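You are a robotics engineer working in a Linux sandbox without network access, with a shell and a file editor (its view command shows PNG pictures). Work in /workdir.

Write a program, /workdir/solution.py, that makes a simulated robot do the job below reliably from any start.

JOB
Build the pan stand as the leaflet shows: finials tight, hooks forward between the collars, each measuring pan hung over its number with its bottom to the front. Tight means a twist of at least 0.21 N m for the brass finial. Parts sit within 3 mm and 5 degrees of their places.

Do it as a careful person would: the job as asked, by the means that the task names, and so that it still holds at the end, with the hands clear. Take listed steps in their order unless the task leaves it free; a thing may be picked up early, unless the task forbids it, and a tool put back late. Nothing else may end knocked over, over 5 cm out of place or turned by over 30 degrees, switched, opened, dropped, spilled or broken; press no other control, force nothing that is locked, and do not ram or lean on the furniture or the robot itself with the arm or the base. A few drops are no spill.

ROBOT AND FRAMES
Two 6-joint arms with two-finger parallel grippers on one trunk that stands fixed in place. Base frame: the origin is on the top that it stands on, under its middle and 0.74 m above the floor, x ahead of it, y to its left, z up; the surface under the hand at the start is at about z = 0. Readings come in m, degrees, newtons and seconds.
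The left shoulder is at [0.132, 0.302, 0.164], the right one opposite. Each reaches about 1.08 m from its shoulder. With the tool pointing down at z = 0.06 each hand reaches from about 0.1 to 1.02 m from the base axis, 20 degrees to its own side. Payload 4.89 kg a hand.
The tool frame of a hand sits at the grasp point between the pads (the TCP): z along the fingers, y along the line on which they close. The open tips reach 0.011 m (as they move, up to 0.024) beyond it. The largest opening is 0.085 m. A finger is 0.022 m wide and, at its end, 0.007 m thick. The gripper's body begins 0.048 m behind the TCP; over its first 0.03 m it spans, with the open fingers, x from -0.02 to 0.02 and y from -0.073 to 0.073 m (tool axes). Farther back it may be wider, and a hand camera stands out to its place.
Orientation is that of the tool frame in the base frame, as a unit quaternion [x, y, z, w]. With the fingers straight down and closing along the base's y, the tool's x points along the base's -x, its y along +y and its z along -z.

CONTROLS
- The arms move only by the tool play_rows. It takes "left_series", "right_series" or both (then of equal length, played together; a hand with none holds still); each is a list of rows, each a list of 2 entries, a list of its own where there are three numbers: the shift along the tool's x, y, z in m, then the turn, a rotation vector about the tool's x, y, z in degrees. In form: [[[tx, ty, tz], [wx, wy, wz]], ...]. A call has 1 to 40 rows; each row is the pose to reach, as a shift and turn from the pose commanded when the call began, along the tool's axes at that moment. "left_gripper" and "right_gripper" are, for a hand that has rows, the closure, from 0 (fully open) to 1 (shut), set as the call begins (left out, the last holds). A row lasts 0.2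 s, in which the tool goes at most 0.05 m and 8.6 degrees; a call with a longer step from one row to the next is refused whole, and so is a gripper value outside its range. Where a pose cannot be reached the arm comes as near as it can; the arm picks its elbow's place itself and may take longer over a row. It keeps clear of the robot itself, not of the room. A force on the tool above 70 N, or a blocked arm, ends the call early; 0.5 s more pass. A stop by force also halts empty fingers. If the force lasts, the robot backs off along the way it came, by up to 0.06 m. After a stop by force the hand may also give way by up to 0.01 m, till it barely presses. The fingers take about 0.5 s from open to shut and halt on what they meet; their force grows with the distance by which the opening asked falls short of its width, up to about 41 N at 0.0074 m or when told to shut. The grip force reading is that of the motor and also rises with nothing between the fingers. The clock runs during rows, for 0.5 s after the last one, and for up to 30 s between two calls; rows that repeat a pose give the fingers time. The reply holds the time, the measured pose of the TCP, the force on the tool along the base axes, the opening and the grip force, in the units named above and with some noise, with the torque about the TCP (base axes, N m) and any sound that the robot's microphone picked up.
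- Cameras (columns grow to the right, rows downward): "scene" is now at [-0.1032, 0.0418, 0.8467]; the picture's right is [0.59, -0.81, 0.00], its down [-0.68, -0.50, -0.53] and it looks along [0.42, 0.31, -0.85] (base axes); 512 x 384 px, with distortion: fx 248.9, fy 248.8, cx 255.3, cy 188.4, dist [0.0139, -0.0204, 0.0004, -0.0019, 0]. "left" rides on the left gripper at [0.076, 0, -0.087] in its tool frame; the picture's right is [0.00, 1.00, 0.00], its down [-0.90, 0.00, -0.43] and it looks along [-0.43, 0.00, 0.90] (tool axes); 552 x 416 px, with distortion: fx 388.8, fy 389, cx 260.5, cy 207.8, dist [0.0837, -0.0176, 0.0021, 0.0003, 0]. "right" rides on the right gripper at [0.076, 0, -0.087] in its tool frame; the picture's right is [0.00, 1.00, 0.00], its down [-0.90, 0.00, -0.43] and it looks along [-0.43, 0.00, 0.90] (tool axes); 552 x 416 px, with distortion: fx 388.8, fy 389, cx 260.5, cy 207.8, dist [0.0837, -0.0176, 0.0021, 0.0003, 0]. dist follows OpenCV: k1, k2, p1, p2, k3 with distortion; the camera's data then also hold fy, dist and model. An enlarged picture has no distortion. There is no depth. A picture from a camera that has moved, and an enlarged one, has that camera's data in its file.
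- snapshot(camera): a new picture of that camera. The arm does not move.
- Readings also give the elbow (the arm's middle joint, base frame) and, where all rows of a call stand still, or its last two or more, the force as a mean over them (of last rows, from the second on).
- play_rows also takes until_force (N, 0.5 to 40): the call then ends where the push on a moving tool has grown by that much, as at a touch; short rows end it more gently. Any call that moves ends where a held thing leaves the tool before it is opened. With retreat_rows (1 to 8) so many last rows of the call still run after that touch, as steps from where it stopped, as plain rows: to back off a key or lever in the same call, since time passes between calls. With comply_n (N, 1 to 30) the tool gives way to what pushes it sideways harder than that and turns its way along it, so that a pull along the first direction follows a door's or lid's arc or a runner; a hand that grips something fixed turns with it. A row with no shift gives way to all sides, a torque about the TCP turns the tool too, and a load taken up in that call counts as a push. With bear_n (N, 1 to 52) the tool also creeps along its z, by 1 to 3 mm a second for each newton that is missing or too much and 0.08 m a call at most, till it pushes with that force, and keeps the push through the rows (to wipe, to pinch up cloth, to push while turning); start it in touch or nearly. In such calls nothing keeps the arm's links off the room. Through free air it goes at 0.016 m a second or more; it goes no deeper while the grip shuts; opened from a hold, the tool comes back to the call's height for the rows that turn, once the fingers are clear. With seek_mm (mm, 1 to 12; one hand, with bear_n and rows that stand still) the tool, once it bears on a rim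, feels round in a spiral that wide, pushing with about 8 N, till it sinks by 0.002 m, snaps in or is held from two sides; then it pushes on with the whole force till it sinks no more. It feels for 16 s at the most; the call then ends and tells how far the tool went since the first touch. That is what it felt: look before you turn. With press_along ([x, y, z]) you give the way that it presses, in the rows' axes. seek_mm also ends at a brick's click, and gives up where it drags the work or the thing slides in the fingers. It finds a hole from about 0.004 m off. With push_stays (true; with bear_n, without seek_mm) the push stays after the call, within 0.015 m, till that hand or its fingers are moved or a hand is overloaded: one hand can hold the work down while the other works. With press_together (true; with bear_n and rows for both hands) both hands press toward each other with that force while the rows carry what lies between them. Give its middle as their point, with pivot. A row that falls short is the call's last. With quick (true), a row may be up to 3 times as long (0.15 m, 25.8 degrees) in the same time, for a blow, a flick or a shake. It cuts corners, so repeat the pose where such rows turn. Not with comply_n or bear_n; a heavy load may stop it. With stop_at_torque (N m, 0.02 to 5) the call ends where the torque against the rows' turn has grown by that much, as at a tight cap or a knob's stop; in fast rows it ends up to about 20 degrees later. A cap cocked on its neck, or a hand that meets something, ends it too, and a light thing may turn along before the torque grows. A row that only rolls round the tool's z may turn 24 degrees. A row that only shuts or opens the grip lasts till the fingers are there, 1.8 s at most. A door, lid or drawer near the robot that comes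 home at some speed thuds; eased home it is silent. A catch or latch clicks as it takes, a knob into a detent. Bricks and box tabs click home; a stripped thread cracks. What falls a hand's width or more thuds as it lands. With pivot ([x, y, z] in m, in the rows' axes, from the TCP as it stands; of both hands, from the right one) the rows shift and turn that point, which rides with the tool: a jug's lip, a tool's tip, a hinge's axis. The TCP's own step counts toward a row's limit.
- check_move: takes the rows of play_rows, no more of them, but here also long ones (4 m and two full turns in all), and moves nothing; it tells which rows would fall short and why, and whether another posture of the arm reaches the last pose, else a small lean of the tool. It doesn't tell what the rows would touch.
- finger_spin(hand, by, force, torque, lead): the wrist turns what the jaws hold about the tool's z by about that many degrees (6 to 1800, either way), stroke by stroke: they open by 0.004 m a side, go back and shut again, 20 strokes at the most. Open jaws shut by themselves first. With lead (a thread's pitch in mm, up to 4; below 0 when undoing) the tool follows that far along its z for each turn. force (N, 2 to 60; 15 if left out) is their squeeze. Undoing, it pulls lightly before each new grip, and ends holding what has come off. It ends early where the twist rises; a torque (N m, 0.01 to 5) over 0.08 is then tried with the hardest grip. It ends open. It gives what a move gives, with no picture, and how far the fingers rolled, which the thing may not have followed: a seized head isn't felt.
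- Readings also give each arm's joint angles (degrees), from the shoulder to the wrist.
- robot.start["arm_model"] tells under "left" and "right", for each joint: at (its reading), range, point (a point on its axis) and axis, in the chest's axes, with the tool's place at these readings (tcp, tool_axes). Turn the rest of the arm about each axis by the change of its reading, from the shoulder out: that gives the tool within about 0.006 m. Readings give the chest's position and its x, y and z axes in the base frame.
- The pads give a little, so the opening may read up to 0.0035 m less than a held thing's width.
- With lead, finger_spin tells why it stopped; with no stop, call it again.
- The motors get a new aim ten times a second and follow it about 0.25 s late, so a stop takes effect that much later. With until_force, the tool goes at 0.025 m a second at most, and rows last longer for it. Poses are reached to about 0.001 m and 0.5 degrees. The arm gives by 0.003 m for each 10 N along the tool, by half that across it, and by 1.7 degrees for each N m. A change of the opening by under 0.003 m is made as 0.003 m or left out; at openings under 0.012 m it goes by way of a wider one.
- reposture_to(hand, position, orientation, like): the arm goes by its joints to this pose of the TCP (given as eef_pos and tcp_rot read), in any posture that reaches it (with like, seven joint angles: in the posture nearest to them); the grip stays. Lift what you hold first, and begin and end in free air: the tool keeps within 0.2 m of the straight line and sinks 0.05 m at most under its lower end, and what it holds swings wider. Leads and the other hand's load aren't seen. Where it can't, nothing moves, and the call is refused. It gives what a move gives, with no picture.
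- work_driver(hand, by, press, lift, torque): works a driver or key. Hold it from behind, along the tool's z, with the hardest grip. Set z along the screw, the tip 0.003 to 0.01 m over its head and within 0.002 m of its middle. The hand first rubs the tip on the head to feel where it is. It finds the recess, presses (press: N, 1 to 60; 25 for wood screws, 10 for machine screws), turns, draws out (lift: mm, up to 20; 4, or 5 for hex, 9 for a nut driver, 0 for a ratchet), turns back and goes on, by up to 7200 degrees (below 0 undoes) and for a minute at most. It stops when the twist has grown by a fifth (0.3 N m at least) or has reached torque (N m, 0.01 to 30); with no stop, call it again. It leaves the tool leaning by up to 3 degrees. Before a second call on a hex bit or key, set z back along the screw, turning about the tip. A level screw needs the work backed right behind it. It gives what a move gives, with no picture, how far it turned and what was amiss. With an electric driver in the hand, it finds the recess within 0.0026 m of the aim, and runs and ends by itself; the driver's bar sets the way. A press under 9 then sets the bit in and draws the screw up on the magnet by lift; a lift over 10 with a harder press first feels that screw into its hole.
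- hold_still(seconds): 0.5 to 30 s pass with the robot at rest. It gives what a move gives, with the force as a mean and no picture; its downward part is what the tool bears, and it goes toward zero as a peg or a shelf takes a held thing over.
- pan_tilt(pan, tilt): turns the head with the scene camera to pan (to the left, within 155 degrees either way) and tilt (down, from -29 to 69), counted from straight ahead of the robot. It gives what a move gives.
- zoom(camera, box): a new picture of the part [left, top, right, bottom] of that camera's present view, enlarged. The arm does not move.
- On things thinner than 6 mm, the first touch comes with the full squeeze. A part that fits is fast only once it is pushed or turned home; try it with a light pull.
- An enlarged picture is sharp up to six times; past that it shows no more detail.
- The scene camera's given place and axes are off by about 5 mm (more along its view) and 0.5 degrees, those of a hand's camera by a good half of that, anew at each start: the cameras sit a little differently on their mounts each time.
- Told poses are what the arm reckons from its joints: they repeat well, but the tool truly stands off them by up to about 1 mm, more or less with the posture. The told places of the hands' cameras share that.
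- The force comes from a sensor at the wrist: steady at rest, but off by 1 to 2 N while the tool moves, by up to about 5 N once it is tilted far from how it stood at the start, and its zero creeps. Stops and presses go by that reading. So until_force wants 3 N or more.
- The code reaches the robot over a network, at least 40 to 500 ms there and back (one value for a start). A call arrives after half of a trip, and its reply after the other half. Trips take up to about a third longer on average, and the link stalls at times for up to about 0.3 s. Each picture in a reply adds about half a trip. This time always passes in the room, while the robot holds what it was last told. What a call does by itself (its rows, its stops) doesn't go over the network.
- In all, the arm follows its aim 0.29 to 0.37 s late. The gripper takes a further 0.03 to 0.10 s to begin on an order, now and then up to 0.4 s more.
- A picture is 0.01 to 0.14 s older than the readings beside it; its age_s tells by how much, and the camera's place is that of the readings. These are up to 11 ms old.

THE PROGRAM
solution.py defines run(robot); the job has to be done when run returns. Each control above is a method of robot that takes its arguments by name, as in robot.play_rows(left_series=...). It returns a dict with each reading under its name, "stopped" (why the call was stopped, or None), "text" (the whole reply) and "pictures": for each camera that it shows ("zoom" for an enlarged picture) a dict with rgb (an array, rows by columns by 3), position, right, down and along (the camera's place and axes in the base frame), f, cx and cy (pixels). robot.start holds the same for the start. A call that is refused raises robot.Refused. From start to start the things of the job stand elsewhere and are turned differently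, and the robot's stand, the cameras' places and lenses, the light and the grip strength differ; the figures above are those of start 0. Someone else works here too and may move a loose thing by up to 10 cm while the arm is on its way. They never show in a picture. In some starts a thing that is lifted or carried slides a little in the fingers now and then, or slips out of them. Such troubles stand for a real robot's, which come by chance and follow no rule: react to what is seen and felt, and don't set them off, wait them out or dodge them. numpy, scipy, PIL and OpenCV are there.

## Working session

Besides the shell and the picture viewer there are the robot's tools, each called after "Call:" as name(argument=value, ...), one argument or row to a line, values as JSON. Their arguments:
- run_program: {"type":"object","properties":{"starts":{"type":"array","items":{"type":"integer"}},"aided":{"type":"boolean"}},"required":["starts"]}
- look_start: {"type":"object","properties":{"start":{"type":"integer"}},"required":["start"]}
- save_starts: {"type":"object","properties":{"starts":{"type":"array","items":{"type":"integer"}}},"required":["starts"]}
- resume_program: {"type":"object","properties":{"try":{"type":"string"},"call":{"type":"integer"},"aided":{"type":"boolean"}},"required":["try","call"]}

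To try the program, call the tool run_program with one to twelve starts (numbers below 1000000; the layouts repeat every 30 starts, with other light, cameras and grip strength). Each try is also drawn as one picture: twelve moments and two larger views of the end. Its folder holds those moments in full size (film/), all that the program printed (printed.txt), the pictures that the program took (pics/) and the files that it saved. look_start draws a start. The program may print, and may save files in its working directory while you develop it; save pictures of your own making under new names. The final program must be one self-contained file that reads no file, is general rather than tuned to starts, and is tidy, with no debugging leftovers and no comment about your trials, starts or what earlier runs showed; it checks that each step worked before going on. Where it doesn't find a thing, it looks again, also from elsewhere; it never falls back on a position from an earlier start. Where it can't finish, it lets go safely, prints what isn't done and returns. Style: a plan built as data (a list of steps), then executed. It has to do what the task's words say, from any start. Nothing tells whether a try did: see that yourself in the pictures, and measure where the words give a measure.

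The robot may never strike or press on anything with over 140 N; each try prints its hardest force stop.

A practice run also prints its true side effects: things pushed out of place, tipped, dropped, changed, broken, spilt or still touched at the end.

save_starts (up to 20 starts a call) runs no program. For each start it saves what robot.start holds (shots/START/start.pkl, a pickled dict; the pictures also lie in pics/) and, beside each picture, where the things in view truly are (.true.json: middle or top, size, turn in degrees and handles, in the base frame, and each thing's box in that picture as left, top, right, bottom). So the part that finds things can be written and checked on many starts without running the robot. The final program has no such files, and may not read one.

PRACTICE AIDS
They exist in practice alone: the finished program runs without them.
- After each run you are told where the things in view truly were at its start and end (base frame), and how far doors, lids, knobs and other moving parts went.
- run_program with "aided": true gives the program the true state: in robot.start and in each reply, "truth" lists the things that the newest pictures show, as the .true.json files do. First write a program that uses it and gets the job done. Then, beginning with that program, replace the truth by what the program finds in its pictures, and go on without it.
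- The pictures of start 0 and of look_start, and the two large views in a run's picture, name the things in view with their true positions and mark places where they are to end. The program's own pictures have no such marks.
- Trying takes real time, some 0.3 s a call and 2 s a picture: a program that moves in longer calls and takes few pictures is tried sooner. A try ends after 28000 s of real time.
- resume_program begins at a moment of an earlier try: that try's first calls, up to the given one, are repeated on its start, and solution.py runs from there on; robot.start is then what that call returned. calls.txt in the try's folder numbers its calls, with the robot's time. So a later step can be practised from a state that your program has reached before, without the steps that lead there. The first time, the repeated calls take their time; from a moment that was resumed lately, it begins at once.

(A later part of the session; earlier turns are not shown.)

```bash
cd /workdir; cat src/60_bench.py src/70_handling.py
```

```text
# ---------------------------------------------------------------- knowing where things are

def camera_over(point, distance, lean=0.0, side=0.0, roll=0.0):
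    """The tool pose whose camera looks at a point from above, leaning toward a side (degrees from +x)."""
    camera = Pose(point + distance * Z, turn(Z, roll) @ np.array([Y, X, -Z]).T)
    return camera.turned(turn(Z, side) @ Y, lean, point) @ CAMERA.inv()


class Bench:
    """The hand, its camera, and all that is known about the things on the table."""

    def __init__(self, robot):
        self.robot, self.parts = robot, kit()
        self.foot, self.rail = self.parts['foot'], self.parts['rail']
        self.fixtures = [block([-900, -2000, -900], [900, 2000, 0]), block([-160, -40, 0], [0, 40, 900]),
                         block([-900, 0, 720], [100, 2000, 800]), block([200, -900, 0], [900, -315, 900])]
        self.wall = self.held = self.grip = self.origin = None
        self.overviews = []
        self.hand = Hand(robot, self.obstacles)
        self.lens = View(robot.start['pictures']['left'])
        self.mount = self.hand.pose.inv() @ self.lens.pose

    def obstacles(self, but=()):
        placed = [part for part in self.parts.values() if part.pose is not None and part not in (self.held, *but)]
        return self.fixtures + [solid for part in placed for solid in part.solids()]

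    def room(self, tool, opening, but=()):
        """The room round the arm at a pose. The fingers may come closer than the rest."""
        q = self.hand.kin.solve(tool)
        if q is None:
            return -1.0
        obstacles, fingers = self.obstacles(but), finger_balls(opening)
        centres = tool @ fingers[:, :3]
        gap = min((solid.distance(centres) - fingers[:, 3]).min() for solid in obstacles)
        return float(min(self.hand.kin.clearance(q, obstacles)[0], 0.008 + 4 * gap))

    def look(self, at=None):
        """A picture from the hand's camera, enlarged round some points if they are given."""
        tool = self.hand.pose
        if at is None:
            picture = self.robot.snapshot(camera='left')['pictures']['left']
        else:
            pixels = self.lens.project(at, tool @ self.mount)
            low, high = pixels.min(0), pixels.max(0)
            half = self.lens.size / 2 * np.clip(((high - low + 24) / self.lens.size).max(), 0.25, 0.98)
            middle = np.clip((low + high) / 2, half, self.lens.size - half)
            picture = self.robot.zoom(camera='left', box=np.r_[middle - half, middle + half].round().tolist())['pictures']['zoom']
        view = View(picture, tool @ self.mount, finger_screens(tool, self.hand.opening))
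        view.tool = tool
        return view

    def look_from(self, tools):
        """A picture from the first of some tool poses that the arm can get to, or None."""
        for tool in tools:
            if self.room(tool, self.hand.opening) > ROOM and self.hand.route(tool):
                self.hand.go(tool)
                return self.look()
        return None

    def look_at(self, point, distance, roll=0.0):
        """A picture of a place, from as nearly above as the arm can get, or None."""
        leans = [(0, 0)] + list(itertools.product((15, 28, 42), (0, -45, -90, 45, 90, 180)))
        return self.look_from(camera_over(np.array(point, float), share * distance, *lean, roll + more)
                              for more in (0, 60, -60) for lean in leans for share in (1, 0.82))

    def refit(self, part, views, slack=None, pivot=(0, 0, 0)):
        """Brings a part's pose up to date if the pictures show it about there."""
        pose = fit(views, part.shape, part.pose, slack or part.slack, frame=Pose(part.pose @ pivot))
        if part.score(views, pose) < part.enough or self.outdone(part, views, pose):
            return False
        part.pose = pose
        return True

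    def floor(self, point):
        """The height of the board or the table under a point."""
        boards = [part for name, part in self.parts.items() if 'board' in name and part.pose is not None]
        return 0.012 * any(board.solids()[0].distance(np.array([*point[:2], 0.006])) < 0 for board in boards)

    def outdone(self, part, views, pose):
        """Whether the same kind of part in another size fits a place better."""
        for other in part.rivals:
            guess = pose.shifted((other.levels[0] - part.levels[0]) * max(pose.R[2, 2], 0) * Z)
            if other.score(views, fit(views, other.shape, guess, part.slack, spreads=(0.4, 0, 0))) > part.score(views, pose):
                return True
        return False

    def spot(self, part, views, centre, reach):
        """Searches pictures for a part within reach of a place."""
        twins = [other.pose.p for other in self.parts.values()
                 if other.shape is part.shape and other is not part and other.pose is not None]
        guesses = [guess for z in part.levels
                   for guess in scan(views, part.shape, [*centre[:2], z], reach, part.yaws, part.cell)]
        poses = [fit(views, part.shape, guess, part.slack, spreads=(0.4, 0, 0)) for guess in guesses]
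        poses = [pose for pose in poses if all(np.linalg.norm(pose.p - twin) > 0.012 for twin in twins)]
        scores = np.array([part.score(views, pose) for pose in poses])
        afloat = [len(part.levels) > 1 and abs(pose.p[2] - min(part.levels) - self.floor(pose.p)) > 0.008 for pose in poses]
        for k in np.argsort(0.1 * np.array(afloat) - scores):
            if scores[k] >= part.enough and not self.outdone(part, views, poses[k]):
                part.pose = poses[k]
                return True
        return False

    def search(self, part, centre=None, reach=0.15):
        """Looks for a part round a place (its last one if none is given), from one side after another."""
        centre = np.array([*(part.pose.p if centre is None else centre)[:2], part.levels[0] + part.top])
        distance = 0.42 - centre[2] if part.cell > 0.001 else 0.2
        for offset in ((0.04, 0, 0), (0.12, 0, 0), (0.02, 0.11, 0), (0.02, -0.11, 0), (-0.06, 0, 0)):
            view = self.look_at(centre + np.array(offset) * distance / 0.4, distance)
            if view and self.spot(part, [view], centre, reach):
                return view
        raise Trouble('the %s is not to be seen' % part.name)

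    def park_right_arm(self):
        start = self.robot.start
        here = Pose(start['right_eef_pos'], Rotation.from_quat(start['right_tcp_rot']).as_matrix())
        way = ([0.48, -0.45, 0.33] - here.p) @ here.R
        reply = self.robot.play_rows(right_series=[[(way * s).tolist(), [0, 0, 0]] for s in eased(28)])
        if reply['right_eef_pos'][1] > -0.43:
            raise Trouble('the right arm is still in the way')

    def find_wall(self):
        """The wall behind the robot meets the table in a dark line."""
        xs, ys = np.arange(-0.42, -0.16, 0.002), np.arange(-0.55, -0.1, 0.005)
        grid = np.stack([*np.meshgrid(xs, ys, indexing='ij'), np.zeros((len(xs), len(ys)))], -1)
        for pan in (-110, -125, -95):
            self.robot.pan_tilt(pan=pan, tilt=69)
            view = View(self.robot.snapshot(camera='scene')['pictures']['scene'])
            shade = np.median(view.sample(view.rgb, view.project(grid)).mean(2), axis=1)
            dip = 1 - shade[7:-7] / np.minimum(shade[:-14], shade[14:])
            if dip.max() > 0.1:
                self.wall = xs[7 + dip.argmax()] + 0.004
                self.fixtures.append(block([-900, -2000, 0], [self.wall * 1000, 2000, 2000]))
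                self.robot.pan_tilt(pan=32, tilt=52)
                return
        raise Trouble('the wall behind the arm is not to be seen')

    def survey(self):
        """Finds the boards and the foot, and on the boards the parts."""
        parts, x = self.parts, self.wall + 0.63
        views = [view for view in (self.look_at([x, y, 0], 0.42) for y in (0.4, 0.14)) if view]
        self.find(parts['hook board'], views, [x, 0.12], 0.2)
        board = parts['hook board']
        for k, y in enumerate((0.05, -0.05), 1):
            parts['post %d' % k].rest(board, Pose([-0.1, y, 0.012]))
        for k, y in enumerate((-0.072, -0.024, 0.024, 0.072), 1):
            parts['hook %d' % k].rest(board, Pose([0, y, 0.075]))
        for k, y in enumerate((-0.05, 0.05), 1):
            self.find(parts['finial %d' % k], views, board.pose @ [0.095, y, 0], 0.05)
        views += [view for view in (self.look_at(p, 0.42) for p in ([x + 0.1, 0.5, 0], [x, 0.8, 0])) if view]
        self.find(self.foot, views, [x - 0.08, 0.47], (0.16, 0.22))
        self.find(self.rail, views, [x + 0.08, 0.5], (0.15, 0.22))
        self.find(parts['rail board'], views, [x + 0.08, self.foot.pose.p[1]], (0.1, 0.12))
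        self.find(parts['pan board'], views, [x, 0.82], 0.2)
        board = parts['pan board'].pose
        edge = [board.p[0] - 0.205, 0.54, 0]
        self.fixtures += [block([-120, 0, 0], [0, 1000, 300]).placed(Pose(edge, turn(Y, -25))),
                          block([-600, 0, 0], [-125, 1000, 272]).placed(Pose(edge))]
        for name in PANS:
            self.spot(parts[name], views, board.p, (0.22, 0.18))
        self.overviews = views

    def find(self, part, views, centre, reach):
        if not self.spot(part, views, centre, reach):
            self.search(part, centre, np.add(reach, 0.08))

    def calibrate(self):
        """Learns how the camera really sits on the hand, from pictures of a socket with the hand rolled."""
        for y in (-0.16, 0.16, -0.16):
            place = self.foot.pose @ [0.05, 0.62 * y, 0]
            place[0] = max(place[0], self.wall + 0.6)
            stances = [(0.25, -10), (0.25, 110), (0.15, 140), (0.15, 30), (0.15, -80), (0.25, -130)]
            views = [self.look_from(Pose(place + (z + up) * Z + out * X, down(yaw)) for up in (0, 0.05) for out in (0, 0.05))
                     for z, yaw in stances]
            views = [view for view in views if view]
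            if len(views) < 4:
                continue
            every, pose = views + self.overviews, self.foot.pose
            pose = fit(every, FOOT, pose.levelled(), [5, 5, 0, 0, 0, 1], [3, 3, 6, 0.4, 0.4, 0.4], (1, 0.5, 0.2))
            pose = fit(every, FOOT_MARKS, pose, [3, 3, 0, 0, 0, 1], [3, 3, 3, 0.4, 0.4, 0.4], (0.1, 0, 0))
            if min(support([view], FOOT_MARKS, pose) for view in views) > 0.4:
                self.mount, self.foot.pose = views[0].tool.inv() @ views[0].pose, pose
                for name, part in self.parts.items():
                    if 'board' in name:
                        part.pose = part.pose.levelled()
                        self.refit(part, self.overviews, self.foot.slack)
                    elif part.base is None and part.pose is not None and part is not self.foot:
                        self.refit(part, self.overviews)
                return
            self.overviews = [self.search(self.foot)]
        raise Trouble('the pictures of the foot do not agree')


# ---------------------------------------------------------------- taking and carrying

HOVER = 0.06


def backed(tool, by):
    return tool @ Pose(-by * Z)


class Handler(Bench):
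    """Takes parts up, carries them and lets them go."""

    def choose(self, part, grips, goals=(), but=()):
        """Of some grips (the tool's pose in a part's frame, the opening), the first with ample room
        to take the part and to bring it to its goals."""
        rooms = []
        for grip, opening in grips:
            tool = part.pose @ grip
            room = min(self.room(tool, opening, [part]), self.room(backed(tool, HOVER), opening), 0.016)
            if room > 0:
                room = min([room] + [self.room(goal @ grip, opening, [part, *but]) for goal in goals])
            if room == 0.016 and self.hand.route(backed(tool, HOVER), opening):
                return grip, opening
            rooms.append(room * (room < 0.016))
        for k in np.argsort(-np.array(rooms), kind='stable')[:6]:
            grip, opening = grips[k]
            if rooms[k] > 0.008 and self.hand.route(backed(part.pose @ grip, HOVER), opening):
                return grip, opening
        return None

    def reach(self, part, grips, goals=(), but=(), slack=None):
        """Brings the open fingers round a part, looking on the way whether it is still there."""
        hand = self.hand
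        for _ in range(5):
            choice = self.choose(part, grips(), goals, but)
            if choice is None:
                raise Trouble('no room to take the %s' % part.name)
            grip, opening = choice
            hand.go(backed(part.pose @ grip, HOVER), opening=opening)
            before, views = part.pose, [self.look()]
            if not self.refit(part, views, slack):
                if not self.spot(part, views, part.pose.p, 0.02):
                    self.search(part)
                continue
            if part.pose.gap(before)[0] > 0.008:
                continue
            hand.line(backed(part.pose @ grip, 0.03))
            views.append(self.look())
            if self.refit(part, views[1:], slack) and self.refit(part, views, slack):
                tool = part.pose @ grip
                hand.line(backed(tool, 0.025), 0.05)
                hand.line(tool, 0.03, until_force=6)
                if hand.pose.gap(tool)[0] < 0.003:
                    return choice
            hand.line(backed(hand.aim, HOVER))
        raise Trouble('the fingers did not get round the %s' % part.name)

    def take(self, part, grips, width, goals=(), but=(), lift=0.05, slack=None):
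        """Takes a part and lifts it; afterwards self.grip is its pose in the hand."""
        hand = self.hand
        if self.held is part:
            return
        for _ in range(3):
            grip, opening = self.reach(part, grips, goals, but, slack)
            if -0.0035 < hand.grip(0) - width < 0.002:
                self.origin = part.pose
                self.hold(part, grip.inv())
                hand.line(hand.aim.shifted(lift * Z), 0.04)
                return
            hand.grip(opening)
            hand.line(backed(hand.aim, HOVER))
        raise Trouble('the %s would not be gripped' % part.name)

    def shift(self, part, grips, width, places):
        """Sets a part down at the first of some places that one of the grips allows."""
        for place in places:
            if self.choose(part, grips(), [place]):
                self.take(part, grips, width, [place])
                self.hand.go(place.shifted(0.02 * Z) @ self.grip.inv())
                self.lower(place, 4)
                self.let_go(width + 0.016)
                part.pose = place
                return
        raise Trouble('there is no place to set the %s down' % part.name)

    def drag(self, part, grips, width, goal):
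        """Slides a part over the table toward a pose and looks where it has got to."""
        hand = self.hand
        _, opening = self.reach(part, lambda: grips)
        if abs(hand.grip(0) - width) < 0.004:
            self.held, self.grip = part, hand.aim.inv() @ part.pose
            self.put(goal(), 0.04)
        self.let_go(opening)
        part.pose = part.pose.levelled()
        view = self.look_at(part.pose.p, 0.38)
        if not (view and self.refit(part, [view])):
            self.search(part)

    def hold(self, part, grip):
        self.held, self.grip = part, grip
        part.rest(None, part.pose)
        self.hand.load = np.vstack([solid.bulk() for solid in part.solids(grip)])

    def forget(self):
        """Notes that the held part has fallen somewhere under the hand."""
        part, hand = self.held, self.hand
        part.pose, part.fallen = flat((hand.pose @ self.grip).p * [1, 1, 0]), True
        self.held = self.grip = hand.load = None
        hand.grip(FULL_OPENING)

    def put(self, pose, speed=0.03, **options):
        """Moves the held part straight to a pose."""
        return self.hand.line(pose @ self.grip.inv(), speed, **options)

    def lower(self, pose, force=8):
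        """Lowers the held part till it bears on something, and returns how far above a pose that is."""
        self.put(pose.shifted(-(0.003 + 0.0003 * force) * Z), 0.02, until_force=force)
        return (self.hand.pose @ self.grip).p[2] - pose.p[2]

    def put_back(self):
        """Sets the held part down where it was taken from or, with no way there, right under the hand."""
        hand, part = self.hand, self.held
        over = self.origin.shifted(0.04 * Z) @ self.grip.inv()
        if hand.route(over):
            hand.go(over, 0.12)
        here = hand.pose @ self.grip
        self.lower(here.shifted((self.origin.p[2] - here.p[2]) * Z), 5)
        self.let_go(min(hand.opening + 0.014, FULL_OPENING))
        part.fallen = part.pose.gap(self.origin)[0] > 0.005

    def let_go(self, opening, back=HOVER):
        hand = self.hand
        if self.held:
            self.held.pose = hand.pose @ self.grip
        self.held = self.grip = hand.load = None
        hand.grip(opening)
        ways = [backed(hand.aim, share * back) for share in (1, 0.85, 0.7, 0.55)]
        hand.line(next((way for way in ways if self.room(way, opening) > ROOM), ways[-1]), 0.06)

    def inspect(self, stops, slack=None, detail=None, sags=(0.004, 0.009)):
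        """Carries the held part to two poses and returns pictures of what lies beyond it.

        With slack (mm across and along the line of sight, degrees of spin and of swing) it also measures how the
        part sits between the pads; its edges are those that stay put from one pose to the other."""
        hand, part, seen = self.hand, self.held, []
        for move, stop in zip((hand.go, hand.line), stops):
            move(stop @ self.grip.inv(), 0.12)
            seen.append([self.look()] + ([] if detail is None else [self.look(hand.pose @ self.grip @ detail)]))
        if slack:
            views, (across, depth, spin, swing) = seen[1], slack
            for view, twin in zip(views, seen[0]):
                view.twin = twin
            sight = hand.pose @ Pose(0.018 * Z, turn(Y, -36))
            poses = [fit(views, part.shape, (hand.pose @ self.grip).shifted(-sag * Z), (across, 0.4, depth, spin, swing, spin),
                         frame=sight) for sag in (0, *sags)]
            pose = max(poses, key=lambda pose: part.score(views, pose) + 0.1 * (pose is poses[0]))
            if part.score(views, pose) < 0.36:
                raise Trouble('the %s is not in the fingers as it should be' % part.name)
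            self.hold(part, hand.pose.inv() @ pose)
        views = seen[0] + seen[1]
        for view in views:
            view.twin, view.screens = None, view.screens + part.solids(view.tool @ self.grip)
        return views
```

```bash
cd /workdir; cat src/80_job.py; cat dev/debug.py
```

```text
# ---------------------------------------------------------------- the steps

SWAY = (4, 3, 0, 0, 0, 0.7)
TIGHT = 0.3
PITCH = 1.25
PECKS = sorted((0.0012 * np.array([i + j / 2, 0.866 * j, 0]) for i in range(-3, 4) for j in range(-3, 4) if abs(i + j) < 4),
               key=lambda offset: round(np.hypot(offset[0], 1.05 * offset[1]), 5))


def grips_from(points, yaws, tilts, openings):
    return [(Pose(point, down(yaw, tilt)), opening)
            for tilt in tilts for yaw in yaws for point in points for opening in openings]


def apart(first, here, second, there):
    """The gap, seen from above, between the main bodies of two parts at two poses; below 0 they overlap."""
    bodies = [(part.solids()[0].half[:2], pose.levelled()) for part, pose in ((first, here), (second, there))]
    gaps = []
    for (size, pose), (other_size, other) in (bodies, bodies[::-1]):
        seen = pose.inv() @ other
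        gaps += list(np.abs(seen.p[:2]) - np.abs(seen.R[:2, :2]) @ other_size - size)
    return max(gaps)


class Builder(Handler):

    def stand(self, foot):
        """The finished stand's posts and rail, on a foot."""
        solids = [block([-10, y - 10, 0], [10, y + 10, 245]) for y in SOCKETS] + [block([-10, -172, 222], [12, 172, 238])]
        return [solid.placed(foot) for solid in solids]

    def choose_site(self):
        """Where the foot has to stand for the arm to get at all of the stand. If need be, the rail's board gives way."""
        kin, here = self.hand.kin, self.foot.pose
        boards = [self.parts[name] for name in ('rail board', 'hook board', 'pan board')]
        tools = [Pose([0, y, z], down(0)) for y in (-0.16, -0.1, 0, 0.1, 0.16) for z in (0.26, 0.3)]
        sweep = [kin.solve(Pose(kin.points[0] + turn(Z, a) @ [0.45, 0, 0.13], down(a))) for a in range(-40, 70, 6)]

        def arm_room(foot):
            q = [kin.solve(foot @ tool) for tool in tools]
            if any(angles is None for angles in q):
                return -1
            return min(kin.clearance(q, self.fixtures).min(), kin.clearance(sweep, self.stand(foot)).min(), 0.025)

        def merit(foot):
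            shift = max(np.linalg.norm((foot @ [0, y, 0] - here @ [0, y, 0]) * [1, 5, 0]) for y in (-0.16, 0.16))
            gaps = np.minimum([apart(self.foot, foot, board, board.pose) for board in boards], 0.008)
            return arm_room(foot) + gaps @ [regard, 2, 2] - 0.03 * shift

        self.site = here
        for regard in (2, 0.15):
            for scale in (2, 2, 1, 1, 0.5, 0.5):
                steps = itertools.product((0, 0.015, -0.015), (0, 0.006, -0.006), (0, 2, -2))
                self.site = max((flat(self.site.p + scale * np.array([x, y, 0]), self.site.yaw + scale * yaw)
                                 for x, y, yaw in steps), key=merit)
            if arm_room(self.site) > 0.016:
                break

    def clear_site(self):
        """Moves the rail's board a little and lays the rail on it, if they are where the foot has to go."""
        board, rail = self.parts['rail board'], self.rail
        if apart(self.foot, self.site, board, board.pose) < 0.004:
            steps = sorted(itertools.product(np.arange(0, 0.036, 0.005), range(-21, 22, 3)), key=lambda s: np.hypot(s[0] / 0.05, s[1] / 30))
            goal = max((flat(board.pose.p + x * X, board.pose.yaw + yaw) for x, yaw in steps),
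                       key=lambda goal: min(apart(self.foot, self.site, board, goal), 0.01))
            if np.abs((board.pose.inv() @ rail.pose @ [[0, -0.07, 0], [0, 0.07, 0]])[:, 0]).max() > 0.02:
                self.lay_rail()
            rail.rest(board, board.pose.inv() @ rail.pose)
            grips = grips_from([[0, y, 0.0205] for y in (0, -0.03, 0.03)], (90, -90), [0], [FULL_OPENING])
            self.drag(board, grips, 0.066, lambda: goal)
            rail.rest(None, rail.pose)
            self.search(rail)
        if apart(self.foot, self.site, rail, rail.pose) < 0.012:
            self.lay_rail()

    def lay_rail(self):
        board = self.parts['rail board'].pose
        self.study_rail()
        roll = turn(Y, -90 * (self.rail.pose.R[2, 0] > 0.7))
        self.shift(self.rail, self.rail_grips, 0.014, [board @ Pose([0, 0, 0.025], roll)])

    def slide_foot(self, free):
        """Draws the foot to its site by those of its sockets that are empty."""
        foot = self.foot

        def goal():
            socket, other, there = foot.pose @ [0, y, 0], foot.pose @ [0, -y, 0], self.site @ [0, y, 0]
            swing = np.degrees(np.arctan2(np.cross(socket - other, there - other)[2], (socket - other) @ (there - other)))
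            return foot.pose.turned(Z, swing, socket).shifted((there - socket) * [1, 1, 0])

        for _ in range(5):
            off = {y: np.linalg.norm((self.site @ [0, y, 0] - foot.pose @ [0, y, 0]) * [1, 0.5, 0]) for y in free}
            for y in sorted(free, key=lambda y: -off[y]):
                grips = grips_from([[0.002, y, 0.054]], [0], (30, 36, 24, 42), [0.05])
                if off[y] > 0.006 and self.choose(foot, grips):
                    break
            else:
                return
            self.drag(foot, grips, 0.028, goal)

    def insert(self, seat, rim, force):
        """Lowers the held part into a seat. Where it stands on the rim, it is lifted and tried a little aside."""
        for offset in PECKS[:7]:
            self.put(seat.shifted(offset + (rim + 0.004) * Z), until_force=force)
            if self.lower(seat.shifted(offset), force) < 0.004:
                return
            self.put(seat.shifted(offset + (rim + 0.004) * Z))
        self.put(seat.shifted((rim + 0.03) * Z))
        raise Trouble('the %s does not go into its place' % self.held.name)

    def set_post(self, name, y):
        """Stands a post in the socket at y along the foot."""
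        post, foot = self.parts[name], self.foot
        seat = Pose([0, y, FLOOR])
        self.take(post, lambda: grips_from([[0, 0, 0.187]], [0], (25, 31, 19, 37), [0.04]), 0.016,
                  [foot.pose @ seat, foot.pose @ seat.shifted(0.075 * Z)], lift=0.075)
        over = foot.pose @ seat.shifted(0.07 * Z)
        views = self.inspect([over @ Pose([0.012, -0.2 * y, 0.004]), over], (3, 3, 0.3, 3),
                             [[-0.045, -0.045, -0.03], [0.045, 0.045, 0]], (0.008, 0.016, 0.024, 0.032, 0.04))
        foot.pose = fit(views, FOOT_MARKS, foot.pose, [2, 2, 0, 0, 0, 0.5])
        self.insert(foot.pose @ seat, 0.026, 15)
        self.let_go(0.04)
        self.confirm(post, foot, seat)

    def confirm(self, part, base, seat, slack=None, point=(0, 0, 0)):
        """Makes sure that a part, or a point of it, has stayed where it was let go."""
        for lean in (None, 30, 50):
            part.rest(base, seat)
            view = self.look() if lean is None else self.look_from(
                camera_over(part.pose.p + part.top * Z, 0.2, lean, side) for side in (0, -45, 45))
            if view and self.refit(part, [view], slack, point) and np.linalg.norm(part.local @ point - seat @ point) < 0.006:
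                return
        part.rest(None, part.pose.levelled())
        part.fallen = True
        raise Trouble('the %s has not stayed in its place' % part.name)

    def study_rail(self):
        """Finds out how the rail is rolled; afterwards its z runs along the holes."""
        rail = self.rail
        if rail.fallen:
            self.search(rail)
            rail.fallen = False
        yaw = wrap(rail.pose.yaw, 180)
        views = []
        for leans in ((0, 8, 16), (32, 40, -30)):
            view = self.look_from(camera_over(rail.pose.p, 0.33, lean, yaw, yaw) for lean in leans)
            if view:
                ends = [rail.pose @ [[-0.04, y - 0.05, 0], [0.04, y + 0.05, 0]] for y in (-0.14, 0.14)]
                views += [view] + [self.look(end) for end in ends]
        pose = fit(views, BAR, flat(rail.pose.p, yaw), (6, 6, 6, 2, 18, 2), spreads=(1, 0.5, 0.2, 0, 0))
        rolls = [pose, pose.nudged([0, 0, 0, 0, -90, 0])]
        holes = [support(views, HOLES, pose) for pose in rolls]
        print('   rail', round(support(views, BAR, pose), 2), pose, holes)
        if support(views, BAR, pose) < rail.enough or max(holes) < 1.5 * min(holes):
            self.search(rail)
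            raise Trouble('the holes of the rail are not to be made out')
        rail.pose = rolls[int(np.argmax(holes))]

    def rail_grips(self):
        side = Pose(R=turn(Y, 90 * (self.rail.pose.R[2, 0] > 0.7)))
        return [(side @ grip, opening)
                for grip, opening in grips_from([[0, 0, 0.0178], [0, 0, 0.02]], (90, -90), (15, 25, 0, -15, 35), (0.032, 0.025, 0.021))]

    def find_stud(self, post):
        """Measures how a post leans and returns the tip of its stud."""
        top = post.pose @ [0, 0, 0.21]
        view = self.look_from(Pose(top + [x, 0, 0.06], down(0, tilt)) for x, tilt in ((0.025, 25), (0.04, 30), (0.06, 35)))
        post.rest(self.foot, Pose([0, np.copysign(0.16, post.local.p[1]), FLOOR]))
        if view:
            views = [view, self.look(top + [[-0.02, -0.02, 0], [0.02, 0.02, 0]])]
            view.screens = views[1].screens = view.screens + (self.rail.solids() if self.rail.base else [])
            if self.refit(post, views, (0.2, 0.2, 0, 1, 1, 1)):
                return post.pose @ [0, 0, 0.222]
        raise Trouble('the %s is not in its socket' % post.name)

    def set_rail(self):
        """Lowers the rail onto the studs. If an end comes down on a tip, the rail tips over to the other end, whose
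        post has play enough to follow while the first end is tried a little aside."""
        hand, rail, foot = self.hand, self.rail, self.foot
        posts = [self.parts['post 1'], self.parts['post 2']]
        seat = foot.pose @ Pose([0, 0, FLOOR + 0.207])
        over = seat.shifted(0.045 * Z)
        if self.held is not rail:
            for post in posts:
                self.find_stud(post)
            self.study_rail()
        self.take(rail, self.rail_grips, 0.014, [seat, over], slack=(8, 8, 1, 0.15, 0.15, 0.4))
        self.inspect([over @ Pose([0.015, 0.01, 0.005]), over], (3, 1.5, 0.3, 1.5))
        a, b = (post.pose @ [0, 0, 0.222] for post in posts)
        level = flat([*(a + b)[:2] / 2, seat.p[2]], np.degrees(np.arctan2(a[0] - b[0], b[1] - a[1])))
        pose, axis, height = level, level.R[:, 0], 0.026
        for offset in PECKS:
            self.put(pose.shifted(offset + height * Z))
            idle = hand.torque
            stopped = pose is level and self.put(pose.shifted(offset + 0.014 * Z), 0.015, until_force=7)
            tipping = (hand.torque - idle) @ axis
            short = 0.022 if stopped else self.lower(pose.shifted(offset), 8)
            print('   peck', offset * 1000, round(tipping, 2), round(short * 1000, 1), hand.force)
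            if short < 0.005:
                break
            if short < 0.016 and pose is level:
                pose = level.turned(axis, 3.5 * np.sign(tipping))
                self.put(pose.shifted(offset + (short + 0.001) * Z))
            height = short + 0.005
            self.put(pose.shifted(offset + height * Z))
        else:
            self.put(pose.shifted(0.045 * Z))
            raise Trouble('the rail does not go onto the studs')
        if offset.any():
            self.put(level.shifted(0.003 * Z), 0.01)
            self.lower(level, 8)
        self.let_go(0.03)
        self.confirm(rail, foot, foot.pose.inv() @ seat, SWAY)

    def start_finial(self, finial, post, grips):
        """Sets a finial on the tip of a stud."""
        if self.held is not finial:
            self.find_stud(post)
            if not self.choose(finial, grips):
                slanted = [(Pose([0, 0, 0.009], down(yaw, tilt)) @ Pose(-0.0195 * Z), 0.05) for tilt in (15, 25) for yaw in (0, 45, -45, 90)]
                places = [flat(self.parts['hook board'].pose @ [0.09, y, 0.012]) for y in (-0.02, -0.05, -0.08)]
                self.shift(finial, lambda: slanted, 0.028, [p for p in places if self.room(p @ grips[0][0], 0.05) > 0.016])
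        tip = flat(post.pose @ [0, 0, 0.222])
        over = tip.shifted(0.014 * Z)
        self.take(finial, lambda: grips, 0.028, [tip.shifted(-0.008 * Z), tip.shifted(0.03 * Z)])
        self.inspect([over @ Pose([0.025, 0.012, 0.005]), over], (3, 1.5, 0.3, 0.5), [[-0.025, -0.025, 0], [0.025, 0.025, 0.02]])
        self.put(tip.shifted(0.004 * Z), until_force=5)
        short = self.lower(tip.shifted(-0.002 * Z), 5)
        print('   short', short, self.hand.force)
        if abs(short) > 0.004:
            self.put(over)
            raise Trouble('the %s does not meet its stud' % finial.name)

    def spin(self, by):
        """Turns what is between the fingers along the thread and tells whether it has become tight."""
        hand = self.hand
        reply = hand.read(self.robot.finger_spin(hand='left', by=by, force=15, torque=TIGHT, lead=float(np.copysign(PITCH, by))))
        hand.aim = hand.pose
        return 'twist' in (reply['stopped'] or '')

    def set_finial(self, name, post):
        """Screws a finial down on a stud."""
        hand, finial, post = self.hand, self.parts[name], self.parts[post]
        grips = grips_from([[0, 0, 0.0262]], (0, 45, -45, 90, -90), [0], [0.05])
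        seat = Pose([0, 0, 0.214])
        if finial.base is post:
            self.reach(finial, lambda: grips, slack=(2, 2, 1, 0, 0, 0))
        else:
            self.start_finial(finial, post, grips)
        home = self.foot.pose @ (post.local.p + seat.p + grips[0][0].p)
        for _ in range(6):
            tight = self.spin(1200)
            print('   spun', hand.pose.p - home, hand.force)
            if tight or hand.pose.p[2] < home[2] - 0.005:
                break
            hand.line(Pose([*home[:2], hand.aim.p[2]], hand.aim.R), 0.02)
        if tight and hand.pose.p[2] > home[2] + 0.003:
            self.spin(-1800)
            tight = False
        self.let_go(0.045, 0.04)
        self.confirm(finial, post, seat, (2, 2, 3, 0, 0, 0))
        if not tight:
            raise Trouble('the %s is not tight' % name)

    def set_hook(self, name, y):
        """Lowers a hook between two collars. It is held by the fingers' corners, which fit between them too."""
        hand, hook, rail = self.hand, self.parts[name], self.rail
        seat = Pose([0, y, 0.0092])
        grips = [(Pose(R=down(yaw, tilt)) @ Pose([0.0022, 0, -0.0165]), 0.032) for tilt in (35, 28) for yaw in (90, -90)]
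        self.take(hook, lambda: grips, 0.019, [rail.pose @ seat, rail.pose @ seat.shifted(0.04 * Z)], [rail], lift=0.04)
        over = rail.pose @ seat.shifted([0.002, 0, 0.034])
        views = self.inspect([over @ Pose([0.018, 0.01, 0.004]), over], None, [[-0.025, -0.02, 0], [0.04, 0.02, -0.05]])
        if not self.refit(rail, views, SWAY):
            raise Trouble('the rail is not to be seen under the hook')
        for offset in ([0.0015, 0, 0.03], [0.0015, 0, 0.0185], [0, 0, 0.0175]):
            self.put(rail.pose @ seat.shifted(offset), 0.02, until_force=6)
            print('    ', (rail.pose @ seat).inv() @ hand.pose @ self.grip, hand.force)
        short = self.lower(rail.pose @ seat, 8)
        print('   short', short, hand.force)
        if short > 0.008:
            hand.line(hand.aim.shifted(0.03 * Z), 0.03)
            raise Trouble('the %s does not go over the rail' % name)
        self.let_go(0.032)
        self.refit(rail, [self.look()], SWAY)
        self.confirm(hook, rail, seat, (1, 3, 2, 1, 2, 2))

    def find_pans(self):
        for name in PANS:
            if self.parts[name].pose is None:
                self.search(self.parts[name], self.parts['pan board'].pose.p, (0.26, 0.22))

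    def hang_pan(self, name, hook):
        hand, pan, hook, rail = self.hand, self.parts[name], self.parts[hook], self.rail
        radius, depth = np.array(PANS[name]) / 1000
        ring = np.array([radius + HANDLE / 1000, 0, 0.0015 - depth])
        low, tip = WIRE[2:] / 1000
        way = unit(tip - low)

        def hung(point, lean):
            R = turn(Y, -lean) @ np.array([Z, -Y, X]).T
            return hook.pose @ Pose(point - R @ ring, R)

        if self.held is not pan:
            view = self.look_from(camera_over(hook.pose @ low, 0.17, lean, rail.pose.yaw, rail.pose.yaw) for lean in (45, 55, 35))
            views = view and [view, self.look(hook.pose @ [[0, -0.04, 0.01], [0.04, 0.04, -0.055]])]
            if not (view and self.refit(rail, views, SWAY) and self.refit(hook, views, (0.3, 2, 0.3, 1, 2, 2))):
                raise Trouble('the %s is not to be seen on the rail' % hook.name)
            print('   seen', hook.local)
        grips = [(Pose([0, 0, 0.015 - depth], down(yaw, tilt)) @ Pose((0.007 - finger_tip(2 * radius)) * Z), 2 * radius + 0.018)
                 for tilt in (12, 0, 24, -12) for yaw in (150, -150, 130, -130, 170, -170, 110, -110)]
        self.take(pan, lambda: grips, 2 * radius,
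                  [hung(tip + 0.02 * way, 12), hung(low, -8)], [hook])
        print('   width', hand.opening)
        before = hung(tip + 0.015 * way, 12)
        self.inspect([before.shifted([0.025, 0.012, 0.012]), before], (3, 2, 1.5, 3),
                     ring + [[-0.03, -0.03, 0], [0.03, 0.03, 0]])
        threading = [hung(tip + 0.005 * way, 12), hung(tip - 0.008 * way, 12), hung(low + 0.001 * way, 5), hung(low, -8)]
        seat = hung(low - 0.004 * Z, -8)
        passed = list(itertools.takewhile(lambda pose: not self.put(pose, 0.02, until_force=5), threading))
        short = self.lower(seat, 4) if len(passed) > 2 else 1
        print('   short', short, hand.force)
        if abs(short) > 0.0035:
            for pose in passed[::-1] + [before]:
                self.put(pose, 0.02)
            raise Trouble('the ring of the %s does not go over the wire' % name)
        self.let_go(2 * radius + 0.014)
        self.confirm(pan, hook, hook.pose.inv() @ hung(low - [0.0035, 0, 0.0035], -370 * depth), (2, 2, 2, 3, 4, 4), ring)


def attempt(builder, name, step, *arguments):
    try:
        step(*arguments)
        return True
    except (Trouble, builder.robot.Refused) as trouble:
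        print('%s: %s' % (name, trouble))
        if isinstance(trouble, Slipped):
            builder.forget()
        return False


def execute(builder, plan):
    """Tries each step up to six times; after every second try, what is still held is put back."""
    for k, entry in enumerate(plan):
        for count in range(6):
            if attempt(builder, *entry):
                break
            if builder.held and count % 2:
                attempt(builder, 'putting back', builder.put_back)
        else:
            print('Not done:', ', '.join(name for name, *_ in plan[k:]))
            return


def run(robot):
    builder = Builder(robot)
    plan = [('clearing the way', builder.park_right_arm),
            ('finding the wall', builder.find_wall),
            ('finding the parts', builder.survey),
            ('calibrating the camera', builder.calibrate),
            ('choosing a site', builder.choose_site),
            ('clearing the site', builder.clear_site),
            ('foot', builder.slide_foot, (-0.16, 0.16)),
            ('post 1', builder.set_post, 'post 1', -0.16),
            ('foot', builder.slide_foot, (0.16,)),
            ('post 2', builder.set_post, 'post 2', 0.16),
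            ('rail', builder.set_rail),
            ('finial 1', builder.set_finial, 'finial 1', 'post 1'),
            ('finial 2', builder.set_finial, 'finial 2', 'post 2')]
    plan += [('hook %d' % k, builder.set_hook, 'hook %d' % (5 - k), y / 1000) for k, y in enumerate(SEATS, 1)]
    plan += [('finding the pans', builder.find_pans)]
    plan += [(name, builder.hang_pan, name, 'hook %d' % (5 - k)) for k, name in enumerate(PANS, 1)]
    execute(builder, plan)


# ---- dev only
import pickle,time,traceback
np.set_printoptions(precision=4,suppress=True,linewidth=200)
LOG=[];STEP=[''];NCALL=[0];TRUTH={}
_fit,_score,_look=fit,Part.score,Bench.look
def _plain(shape): return [(s.kind,s.pose.p,s.pose.R,s.half,s.drawn) for s in shape]
def look(self,at=None):
    v=_look(self,at);v.n=len(LOG)
    LOG.append(dict(step=STEP[0],call=NCALL[0],rgb=cv2.imencode('.png',v.rgb)[1],pose=(v.pose.p,v.pose.R),tool=(v.tool.p,v.tool.R),f=v.f,centre=v.centre,dist=v.dist,opening=self.hand.opening,fits=[],held=self.held and self.held.name,grip=self.grip and (self.grip.p.copy(),self.grip.R),
      parts={n:(p.pose.p,p.pose.R) for n,p in self.parts.items() if p.pose is not None}))
    return v
Bench.look=look
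def fit(views,shape,pose,*a,**k):
    out=_fit(views,shape,pose,*a,**k)
    for v in views:
        if hasattr(v,'n'): LOG[v.n]['fits'].append((_plain(shape),(pose.p,pose.R),(out.p,out.R),_plain(v.screens)))
    return out
_refit,_spot=Bench.refit,Bench.spot
def refit(self,part,views,*a,**k):
    before=part.pose;S=[]
    def sc(s,vs,p): r=_score(s,vs,p);S.append((r,p));return r
    Part.score=sc;ok=_refit(self,part,views,*a,**k);Part.score=_score
    print('   refit',part.name,[v.n for v in views],'%.2f'%S[0][0],'' if ok else 'FAILED',before.inv()@S[0][1]);return ok
def spot(self,part,views,*a,**k):
    S=[]
    def sc(s,vs,p): r=_score(s,vs,p);S.append(r);return r
    Part.score=sc;ok=_spot(self,part,views,*a,**k);Part.score=_score
    print('   spot',part.name,[v.n for v in views],np.round(sorted(S)[::-1][:3],2),part.pose if ok else 'FAILED');return ok
Bench.refit,Bench.spot=refit,spot
_inspect=Handler.inspect
def inspect(self,*a,**k):
    before=self.grip;S=[]
    def sc(s,vs,p): r=_score(s,vs,p);S.append(r);return r
    Part.score=sc
    try: return _inspect(self,*a,**k)
    finally:
        Part.score=_score;print('   inspect',len(LOG)-1,np.round(S,2),self.grip and before.inv()@self.grip)
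Handler.inspect=inspect
class Spy:
    def __init__(s,r): s.r=r;s.start=r.start;s.Refused=r.Refused;s.clock=0
    def __getattr__(s,n):
        def call(**k):
            NCALL[0]+=1;r=getattr(s.r,n)(**k);s.clock=r.get('clock',s.clock)
            t=r['text'].split('clock')[0].strip() if n not in('snapshot','zoom') else ''
            if r.get('stopped') or n in('finger_spin',) or 'seek_mm' in k or any(w in r['text'] for w in('leant','out of reach','sound','heard','click','thud')): print('   #%d %s'%(NCALL[0],n),'|',brief(r['text']))
            return r
        return call
def brief(t):
    return ' '.join(l for l in t.split('\n') if not l.startswith(('left_','right_','chest','head','clock','left joints','right joints')))[:500].replace('the force on the tool changed by as much as was asked; the commanded pose now lies on the row\'s line, as far along as the tool got','touch')
_run=run;_execute=globals().get('execute')
def run(robot):
    t0=time.time();spy=Spy(robot)
    if RESUME: spy.start={'left_torque':[0,0,0],**RESUME['start'],**RESUME['reply'],'pictures':{'left':RESUME['lens']}}
    START[0]=spy.start
    import sys,io
    out=sys.stdout;sys.stdout=buf=io.StringIO()
    try: _run(spy)
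    except Exception: print(traceback.format_exc())
    sys.stdout=out;open('notes.txt','w').write(buf.getvalue());print(STEP[0],'|',buf.getvalue().strip().split('\n')[-1][:200])
    print('END clock %.0f real %.0f calls %d pics %d'%(spy.clock,time.time()-t0,NCALL[0],len(LOG)))
    pickle.dump(LOG,open('log.pkl','wb'))
def _state(b):
    P=lambda p:None if p is None else (p.p,p.R)
    d={k:P(v) for k,v in vars(b).items() if isinstance(v,Pose)}
    other={k:v for k,v in vars(b).items() if isinstance(v,(int,float,str,bool,np.floating))}
    return dict(poses=d,other=other,parts={n:P(p.pose) for n,p in b.parts.items()},bases={n:p.base and p.base.name for n,p in b.parts.items()},fallen={n:p.fallen for n,p in b.parts.items()},fixtures=_plain(b.fixtures),aim=P(b.hand.aim),held=b.held and b.held.name,
      start={k:v for k,v in START[0].items() if k in('arm_model','chest position')},lens={k:(np.zeros((416,552,3),np.uint8) if k=='rgb' else v) for k,v in START[0]['pictures']['left'].items()},
      reply={k:v for k,v in b.hand.reply.items() if k.startswith('left')},call=NCALL[0])
_forget=Handler.forget;STOP=[True]
def forget(b):
    print('   SLIP',b.held.name,'hand',b.hand.pose,'part',b.hand.pose@b.grip,'from',b.origin)
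    _forget(b);STATES[99]=dict(_state(b),index=INDEX[0],name='slip');pickle.dump(STATES,open('states.pkl','wb'))
    if STOP[0]: raise SystemExit
Handler.forget=forget;INDEX=[0]
START=[None];RESUME=None;UNTIL=None;STATES={}
def execute(b,plan):
    first=0
    if RESUME:
        first=RESUME['index'];NCALL[0]=RESUME['call']
        for k,v in RESUME['poses'].items(): setattr(b,k,Pose(*v))
        for k,v in RESUME['other'].items(): setattr(b,k,v)
        for k,v in RESUME['parts'].items(): b.parts[k].pose=v and Pose(*v)
        for k,v in RESUME['bases'].items():
            if v: b.parts[k].rest(b.parts[v],b.parts[v].pose.inv()@b.parts[k].pose)
        for k,v in RESUME.get('fallen',{}).items(): b.parts[k].fallen=v
        b.fixtures=[Solid(k,Pose(p,R),h,d) for k,p,R,h,d in RESUME['fixtures']];b.hand.aim=Pose(*RESUME['aim'])
        if RESUME['held']: b.hold(b.parts[RESUME['held']],b.grip)
    def wrapped(index,name,step):
        def f(*args):
            if index not in STATES: STATES[index]=dict(_state(b),index=index,name=name);pickle.dump(STATES,open('states.pkl','wb'))
            if UNTIL is not None and index>=UNTIL: raise SystemExit
            INDEX[0]=index;STEP[0]=name;print('== %d %s #%d t=%.0f'%(index,name,NCALL[0],b.robot.clock))
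            step(*args)
            if 'site' in name: print('   foot',b.foot.pose,'site',b.site,'wall',b.wall,'mount',CAMERA.inv()@b.mount)
        return f
    plan=[(name,wrapped(k,name,step),*args) for k,(name,step,*args) in enumerate(plan)][first:]
    try:
        if _execute: _execute(b,plan)
        else:
            for name,step,*args in plan: step(*args)
        STATES[first+len(plan)]=dict(_state(b),index=first+len(plan),name='end');pickle.dump(STATES,open('states.pkl','wb'))
    except SystemExit: pass
```

```bash
cd /workdir; ls runs | wc -l; grep -l -i "slip" runs/*/notes.txt | head -40; grep -h -i -E "SLIP|left the tool" runs/0[0-3]*/notes.txt | cut -c1-260 | head -40; cat dev/dropstat.py; cat dev/mk.py
```

```text
89
runs/017_start0/notes.txt
runs/020_start0/notes.txt
runs/030_start72/notes.txt
runs/034_start105/notes.txt
runs/034_start92/notes.txt
runs/035_start114/notes.txt
runs/036_start120/notes.txt
runs/036_start123/notes.txt
runs/036_start125/notes.txt
runs/036_start128/notes.txt
runs/036_start131/notes.txt
runs/036_start137/notes.txt
   #111 play_rows | stopped in row 7 (left hand): the held thing left the tool; the commanded pose is now the measured one
    raise Slipped('the fingers are empty')
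<run_path>.Slipped: the fingers are empty
   #111 play_rows | stopped in row 7 (left hand): the held thing left the tool; the commanded pose is now the measured one
rail: what was held has slipped out of the fingers
   #372 play_rows | stopped in row 6 (left hand): the held thing left the tool; the commanded pose is now the measured one
40 ml pan: what was held has slipped out of the fingers
   #235 play_rows | heard: thud stopped in row 14 (left hand): the held thing left the tool; the commanded pose is now the measured one
hook 1: what was held has slipped out of the fingers
   SLIP hook 4 hand [426.  401.5 269.8] mm [ 94.11 -27.42 179.92] deg part [425.7 406.3 250.8] mm [ 4.07 -0.08 -0.58] deg from [387.7 239.1  81.2] mm [ 0.01 -1.14 -0.08] deg
   #201 play_rows | heard: thud stopped in row 36 (left hand): the held thing left the tool; the commanded pose is now the measured one
finial 2: what was held has slipped out of the fingers
   SLIP finial 2 hand [421.1 630.5 254. ] mm [ 179.77    0.23 -179.89] deg part [421.2 630.4 227.8] mm [-0.23 -0.23 -0.11] deg from [476.1 133.8  12. ] mm [0. 0. 0.] deg
   #258 play_rows | heard: thud stopped in row 13 (left hand): the held thing left the tool; the commanded pose is now the measured one
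hook 4: what was held has slipped out of the fingers
   SLIP hook 1 hand [393.6  23.5 174.3] mm [  89.51  -31.94 -178.6 ] deg part [393.3  30.4 159.1] mm [ 0.26  1.19 -3.05] deg from [338.8 -43.5  75. ] mm [ 0.18 -0.36 -0.03] deg
finial 1 what was held has slipped out of the fingers
   SLIP finial 1 hand [378.8 261.1 288.4] mm [-179.89    0.11 -180.  ] deg part [378.9 261.1 262.2] mm [ 0.11 -0.11 -0.  ] deg from [492.7  14.3  12. ] mm [0. 0. 0.] deg
finial 2 what was held has slipped out of the fingers
   SLIP finial 2 hand [516.7 421.7 217.9] mm [ 179.89    0.   -180.  ] deg part [516.7 421.7 191.7] mm [-0.11  0.    0.  ] deg from [509.5  98.3  12. ] mm [0. 0. 0.] deg
hook 1 what was held has slipped out of the fingers
   SLIP hook 4 hand [392.2 263.3 264.1] mm [ 90.09 -27.48 179.65] deg part [392.3 269.  248.4] mm [-0.08 -0.31 -0.52] deg from [396.6 135.4  75. ] mm [-0.25 -0.73 -0.38] deg
hook 2 what was held has slipped out of the fingers
   SLIP hook 3 hand [404.8 313.7 265. ] mm [  89.65  -26.66 -179.92] deg part [404.8 319.1 249.3] mm [-0.32  0.07 -1.34] deg from [397.5  87.8  75. ] mm [-0.18  0.69 -0.1 ] deg
hook 3 what was held has slipped out of the fingers
   SLIP hook 2 hand [433.6 338.7 265.1] mm [ 89.6  -32.26 179.36] deg part [433.8 345.6 250. ] mm [-0.75 -0.54 -2.74] deg from [398.3  39.4  75. ] mm [-0.34 -0.71 -0.22] deg
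hook 4 what was held has slipped out of the fingers
   SLIP hook 1 hand [455.6  78.1 175.1] mm [ 89.99 -31.75 179.75] deg part [455.7  84.9 159.9] mm [-0.14 -0.21 -3.25] deg from [398.9  -8.5  75. ] mm [-0.13 -1.11 -0.14] deg
25 ml pan what was held has slipped out of the fingers
   SLIP 25 ml pan hand [473.6 340.  150.3] mm [ 118.58  -52.37 -119.95] deg part [467.9 339.6 148.5] mm [171.94 -71.88  11.52] deg from [329.8 699.8  36.1] mm [180.   0.   0.] deg
40 ml pan what was held has slipped out of the fingers
   SLIP 40 ml pan hand [469.4 385.9 154.6] mm [ 109.7   -57.84 -112.82] deg part [468.9 385.9 154.5] mm [179.62 -78.09   0.47] deg from [488.  799.6  40.7] mm [-179.81    0.      0.  ] deg
60 ml pan what was held has slipped out of the fingers
   SLIP 60 ml pan hand [468.2 457.9 151.5] mm [ 110.31  -57.99 -113.35] deg part [472.7 457.9 152.5] mm [-179.09  -77.87   -0.68] deg from [330.  799.9  44.8] mm [-179.88    0.      0.  ] deg
80 ml pan what was held has slipped out of the fingers
   SLIP 80 ml pan hand [467.7 530.1 148.8] mm [ 110.12  -57.85 -113.32] deg part [475.  530.1 150.4] mm [-179.91  -77.84   -0.02] deg from [488.1 699.7  46.5] mm [-179.84    0.      0.  ] deg
finial 1 what was held has slipped out of the fingers
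   SLIP finial 1 hand [421.8 329.7 265.1] mm [-179.89   -0.   -179.77] deg part [421.8 329.6 238.9] mm [ 0.11  0.   -0.23] deg from [496.8 108.1  12. ] mm [0. 0. 0.] deg
finial 2 what was held has slipped out of the fingers
   SLIP finial 2 hand [346.1 678.9 287.4] mm [ 179.66    0.   -179.89] deg part [346.1 678.8 261.2] mm [-0.34 -0.   -0.11] deg from [492.9 137.7  12. ] mm [0. 0. 0.] deg

# dev only: drops finials, hooks and pans on their way and photographs them
import pickle
_play0=Hand.play;ARM=[None];DROPS=[];B=[None]
def play(self,poses,opening=None,**o):
    if ARM[0] is not None and self.load is not None and len(poses)>14 and not o:
        k=int(ARM[0]*(len(poses)-2))+1;ARM[0]=None;rest=(poses[k:]+[poses[-1]]*8)[:8]
        _play0(self,poses[:k]);_play0(self,rest[:2],opening=min(self.opening+0.008,FULL_OPENING));_play0(self,rest[2:5],opening=0)
    return _play0(self,poses,opening,**o)
Hand.play=play
_take0=Handler.take
def take(b,part,*a,**k):
    _take0(b,part,*a,**k)
    if part.name[:4] in('fini','hook') or 'pan' in part.name: ARM[0]=min(DICE[0].uniform(0.1,1.3),1)
Handler.take=take;DICE=[None]
TRUE={'fini':'brass finial','hook':'saddle hook','25 m':'tiny measuring pan','40 m':'small measuring pan','60 m':'medium measuring pan','80 m':'large measuring pan'}
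class Tap:
    def __init__(s,r): s.r=r;s.last=[]
    def __getattr__(s,n):
        a=getattr(s.r,n)
        if n not in('snapshot','zoom'): return a
        def call(**k):
            r=a(**k);t=r.get('truth',[]);s.last=t.get('things',t) if isinstance(t,dict) else t;return r
        return call
def attempt(b,name,step,*args):
    if DICE[0] is None: DICE[0]=np.random.default_rng(int(abs(b.hand.pose.p[0])*1e6));b.robot=Tap(b.robot)
    if 'ml' in name:
        for k,y in enumerate(SEATS,1): b.parts['hook %d'%(5-k)].rest(b.rail,Pose([0,y/1000,0.0092]))
        b.refit=lambda part,*a,**k: True if part.name[:4] in('rail','hook') else Bench.refit(b,part,*a,**k)
    try: step(*args);return True
    except (Trouble,b.robot.Refused) as t:
        print(name,t)
        if not isinstance(t,Slipped): return name[:4] in('fini','hook') or 'ml' in name
    part=b.held;at=(b.hand.pose@b.grip).p;STOP[0]=False;b.forget();part.pose=Pose([5,5,5])
    rec=dict(name=part.name,at=at,far=[],near=[]);seen={}
    for dx,dy in((0.06,0),(0.06,0.18),(0.06,-0.18)):
        v=b.look_at([max(at[0]+dx,0.45),at[1]+dy,0],0.4)
        if v:
            rec['far'].append(v.n);LOG[v.n]['truth']=b.robot.last
            for t in b.robot.last:
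                if t['name']==TRUE[part.name[:4]] and all(np.linalg.norm(np.subtract(t['centre'],d['true']['centre']))>0.012 for d in DROPS if d.get('true')):
                    c=np.array(t['centre'])
                    if 'pan' in part.name or all(np.linalg.norm((c-p.pose.p)[:2])>0.02 or abs(c[2]-0.049)>0.003 and part.name[0]=='h' for p in b.parts.values() if p.shape is part.shape and p.pose is not None): rec['true']=t
    if 'true' in rec:
        c=np.array(rec['true']['centre']);part.pose=flat(c*[1,1,0]+(0.05*Z if part.name[0]=='h' else 0.03*Z if 'pan' in part.name else 0*Z))
        for leans in((0,15,28,42),(35,48,25)):
            v=b.look_from(camera_over(c,0.19,lean,side) for lean in leans for side in ((0,-45,45) if leans[0]==0 else (-60,60,0,-100,100)))
            if v: rec['near'].append(v.n)
    print('DROP',rec);DROPS.append(rec);pickle.dump(DROPS,open('drops.pkl','wb'));return True
import sys,glob,pickle,base64,zlib,ast,os
# usage: mk.py [from=RUN:INDEX] [until=N] [extra.py] [final]
o=dict(a.split('=') for a in sys.argv[1:] if '=' in a)
s=''.join(open(f).read() for f in sorted(glob.glob('/workdir/src/[0-9]*.py')))
if 'final' not in sys.argv:
    s+=''.join(open(a).read() for a in sys.argv[1:] if a.endswith('.py'))
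    s+=open('/workdir/dev/debug.py').read()
if 'from' in o:
    run,k=o['from'].split(':');run=sorted(glob.glob('/workdir/runs/%s*'%run))[-1]
    st=pickle.load(open(run+'/states.pkl','rb'))[int(k)]
    s+='import base64,zlib\nRESUME=pickle.loads(zlib.decompress(base64.b64decode(%r)))\n'%base64.b64encode(zlib.compress(pickle.dumps(st)))
    print('resume',os.path.basename(run),'call',st['call'],st['name'])
if 'until' in o: s+='UNTIL=%s\n'%o['until']
ast.parse(s);open('/workdir/solution.py','w').write(s)
```

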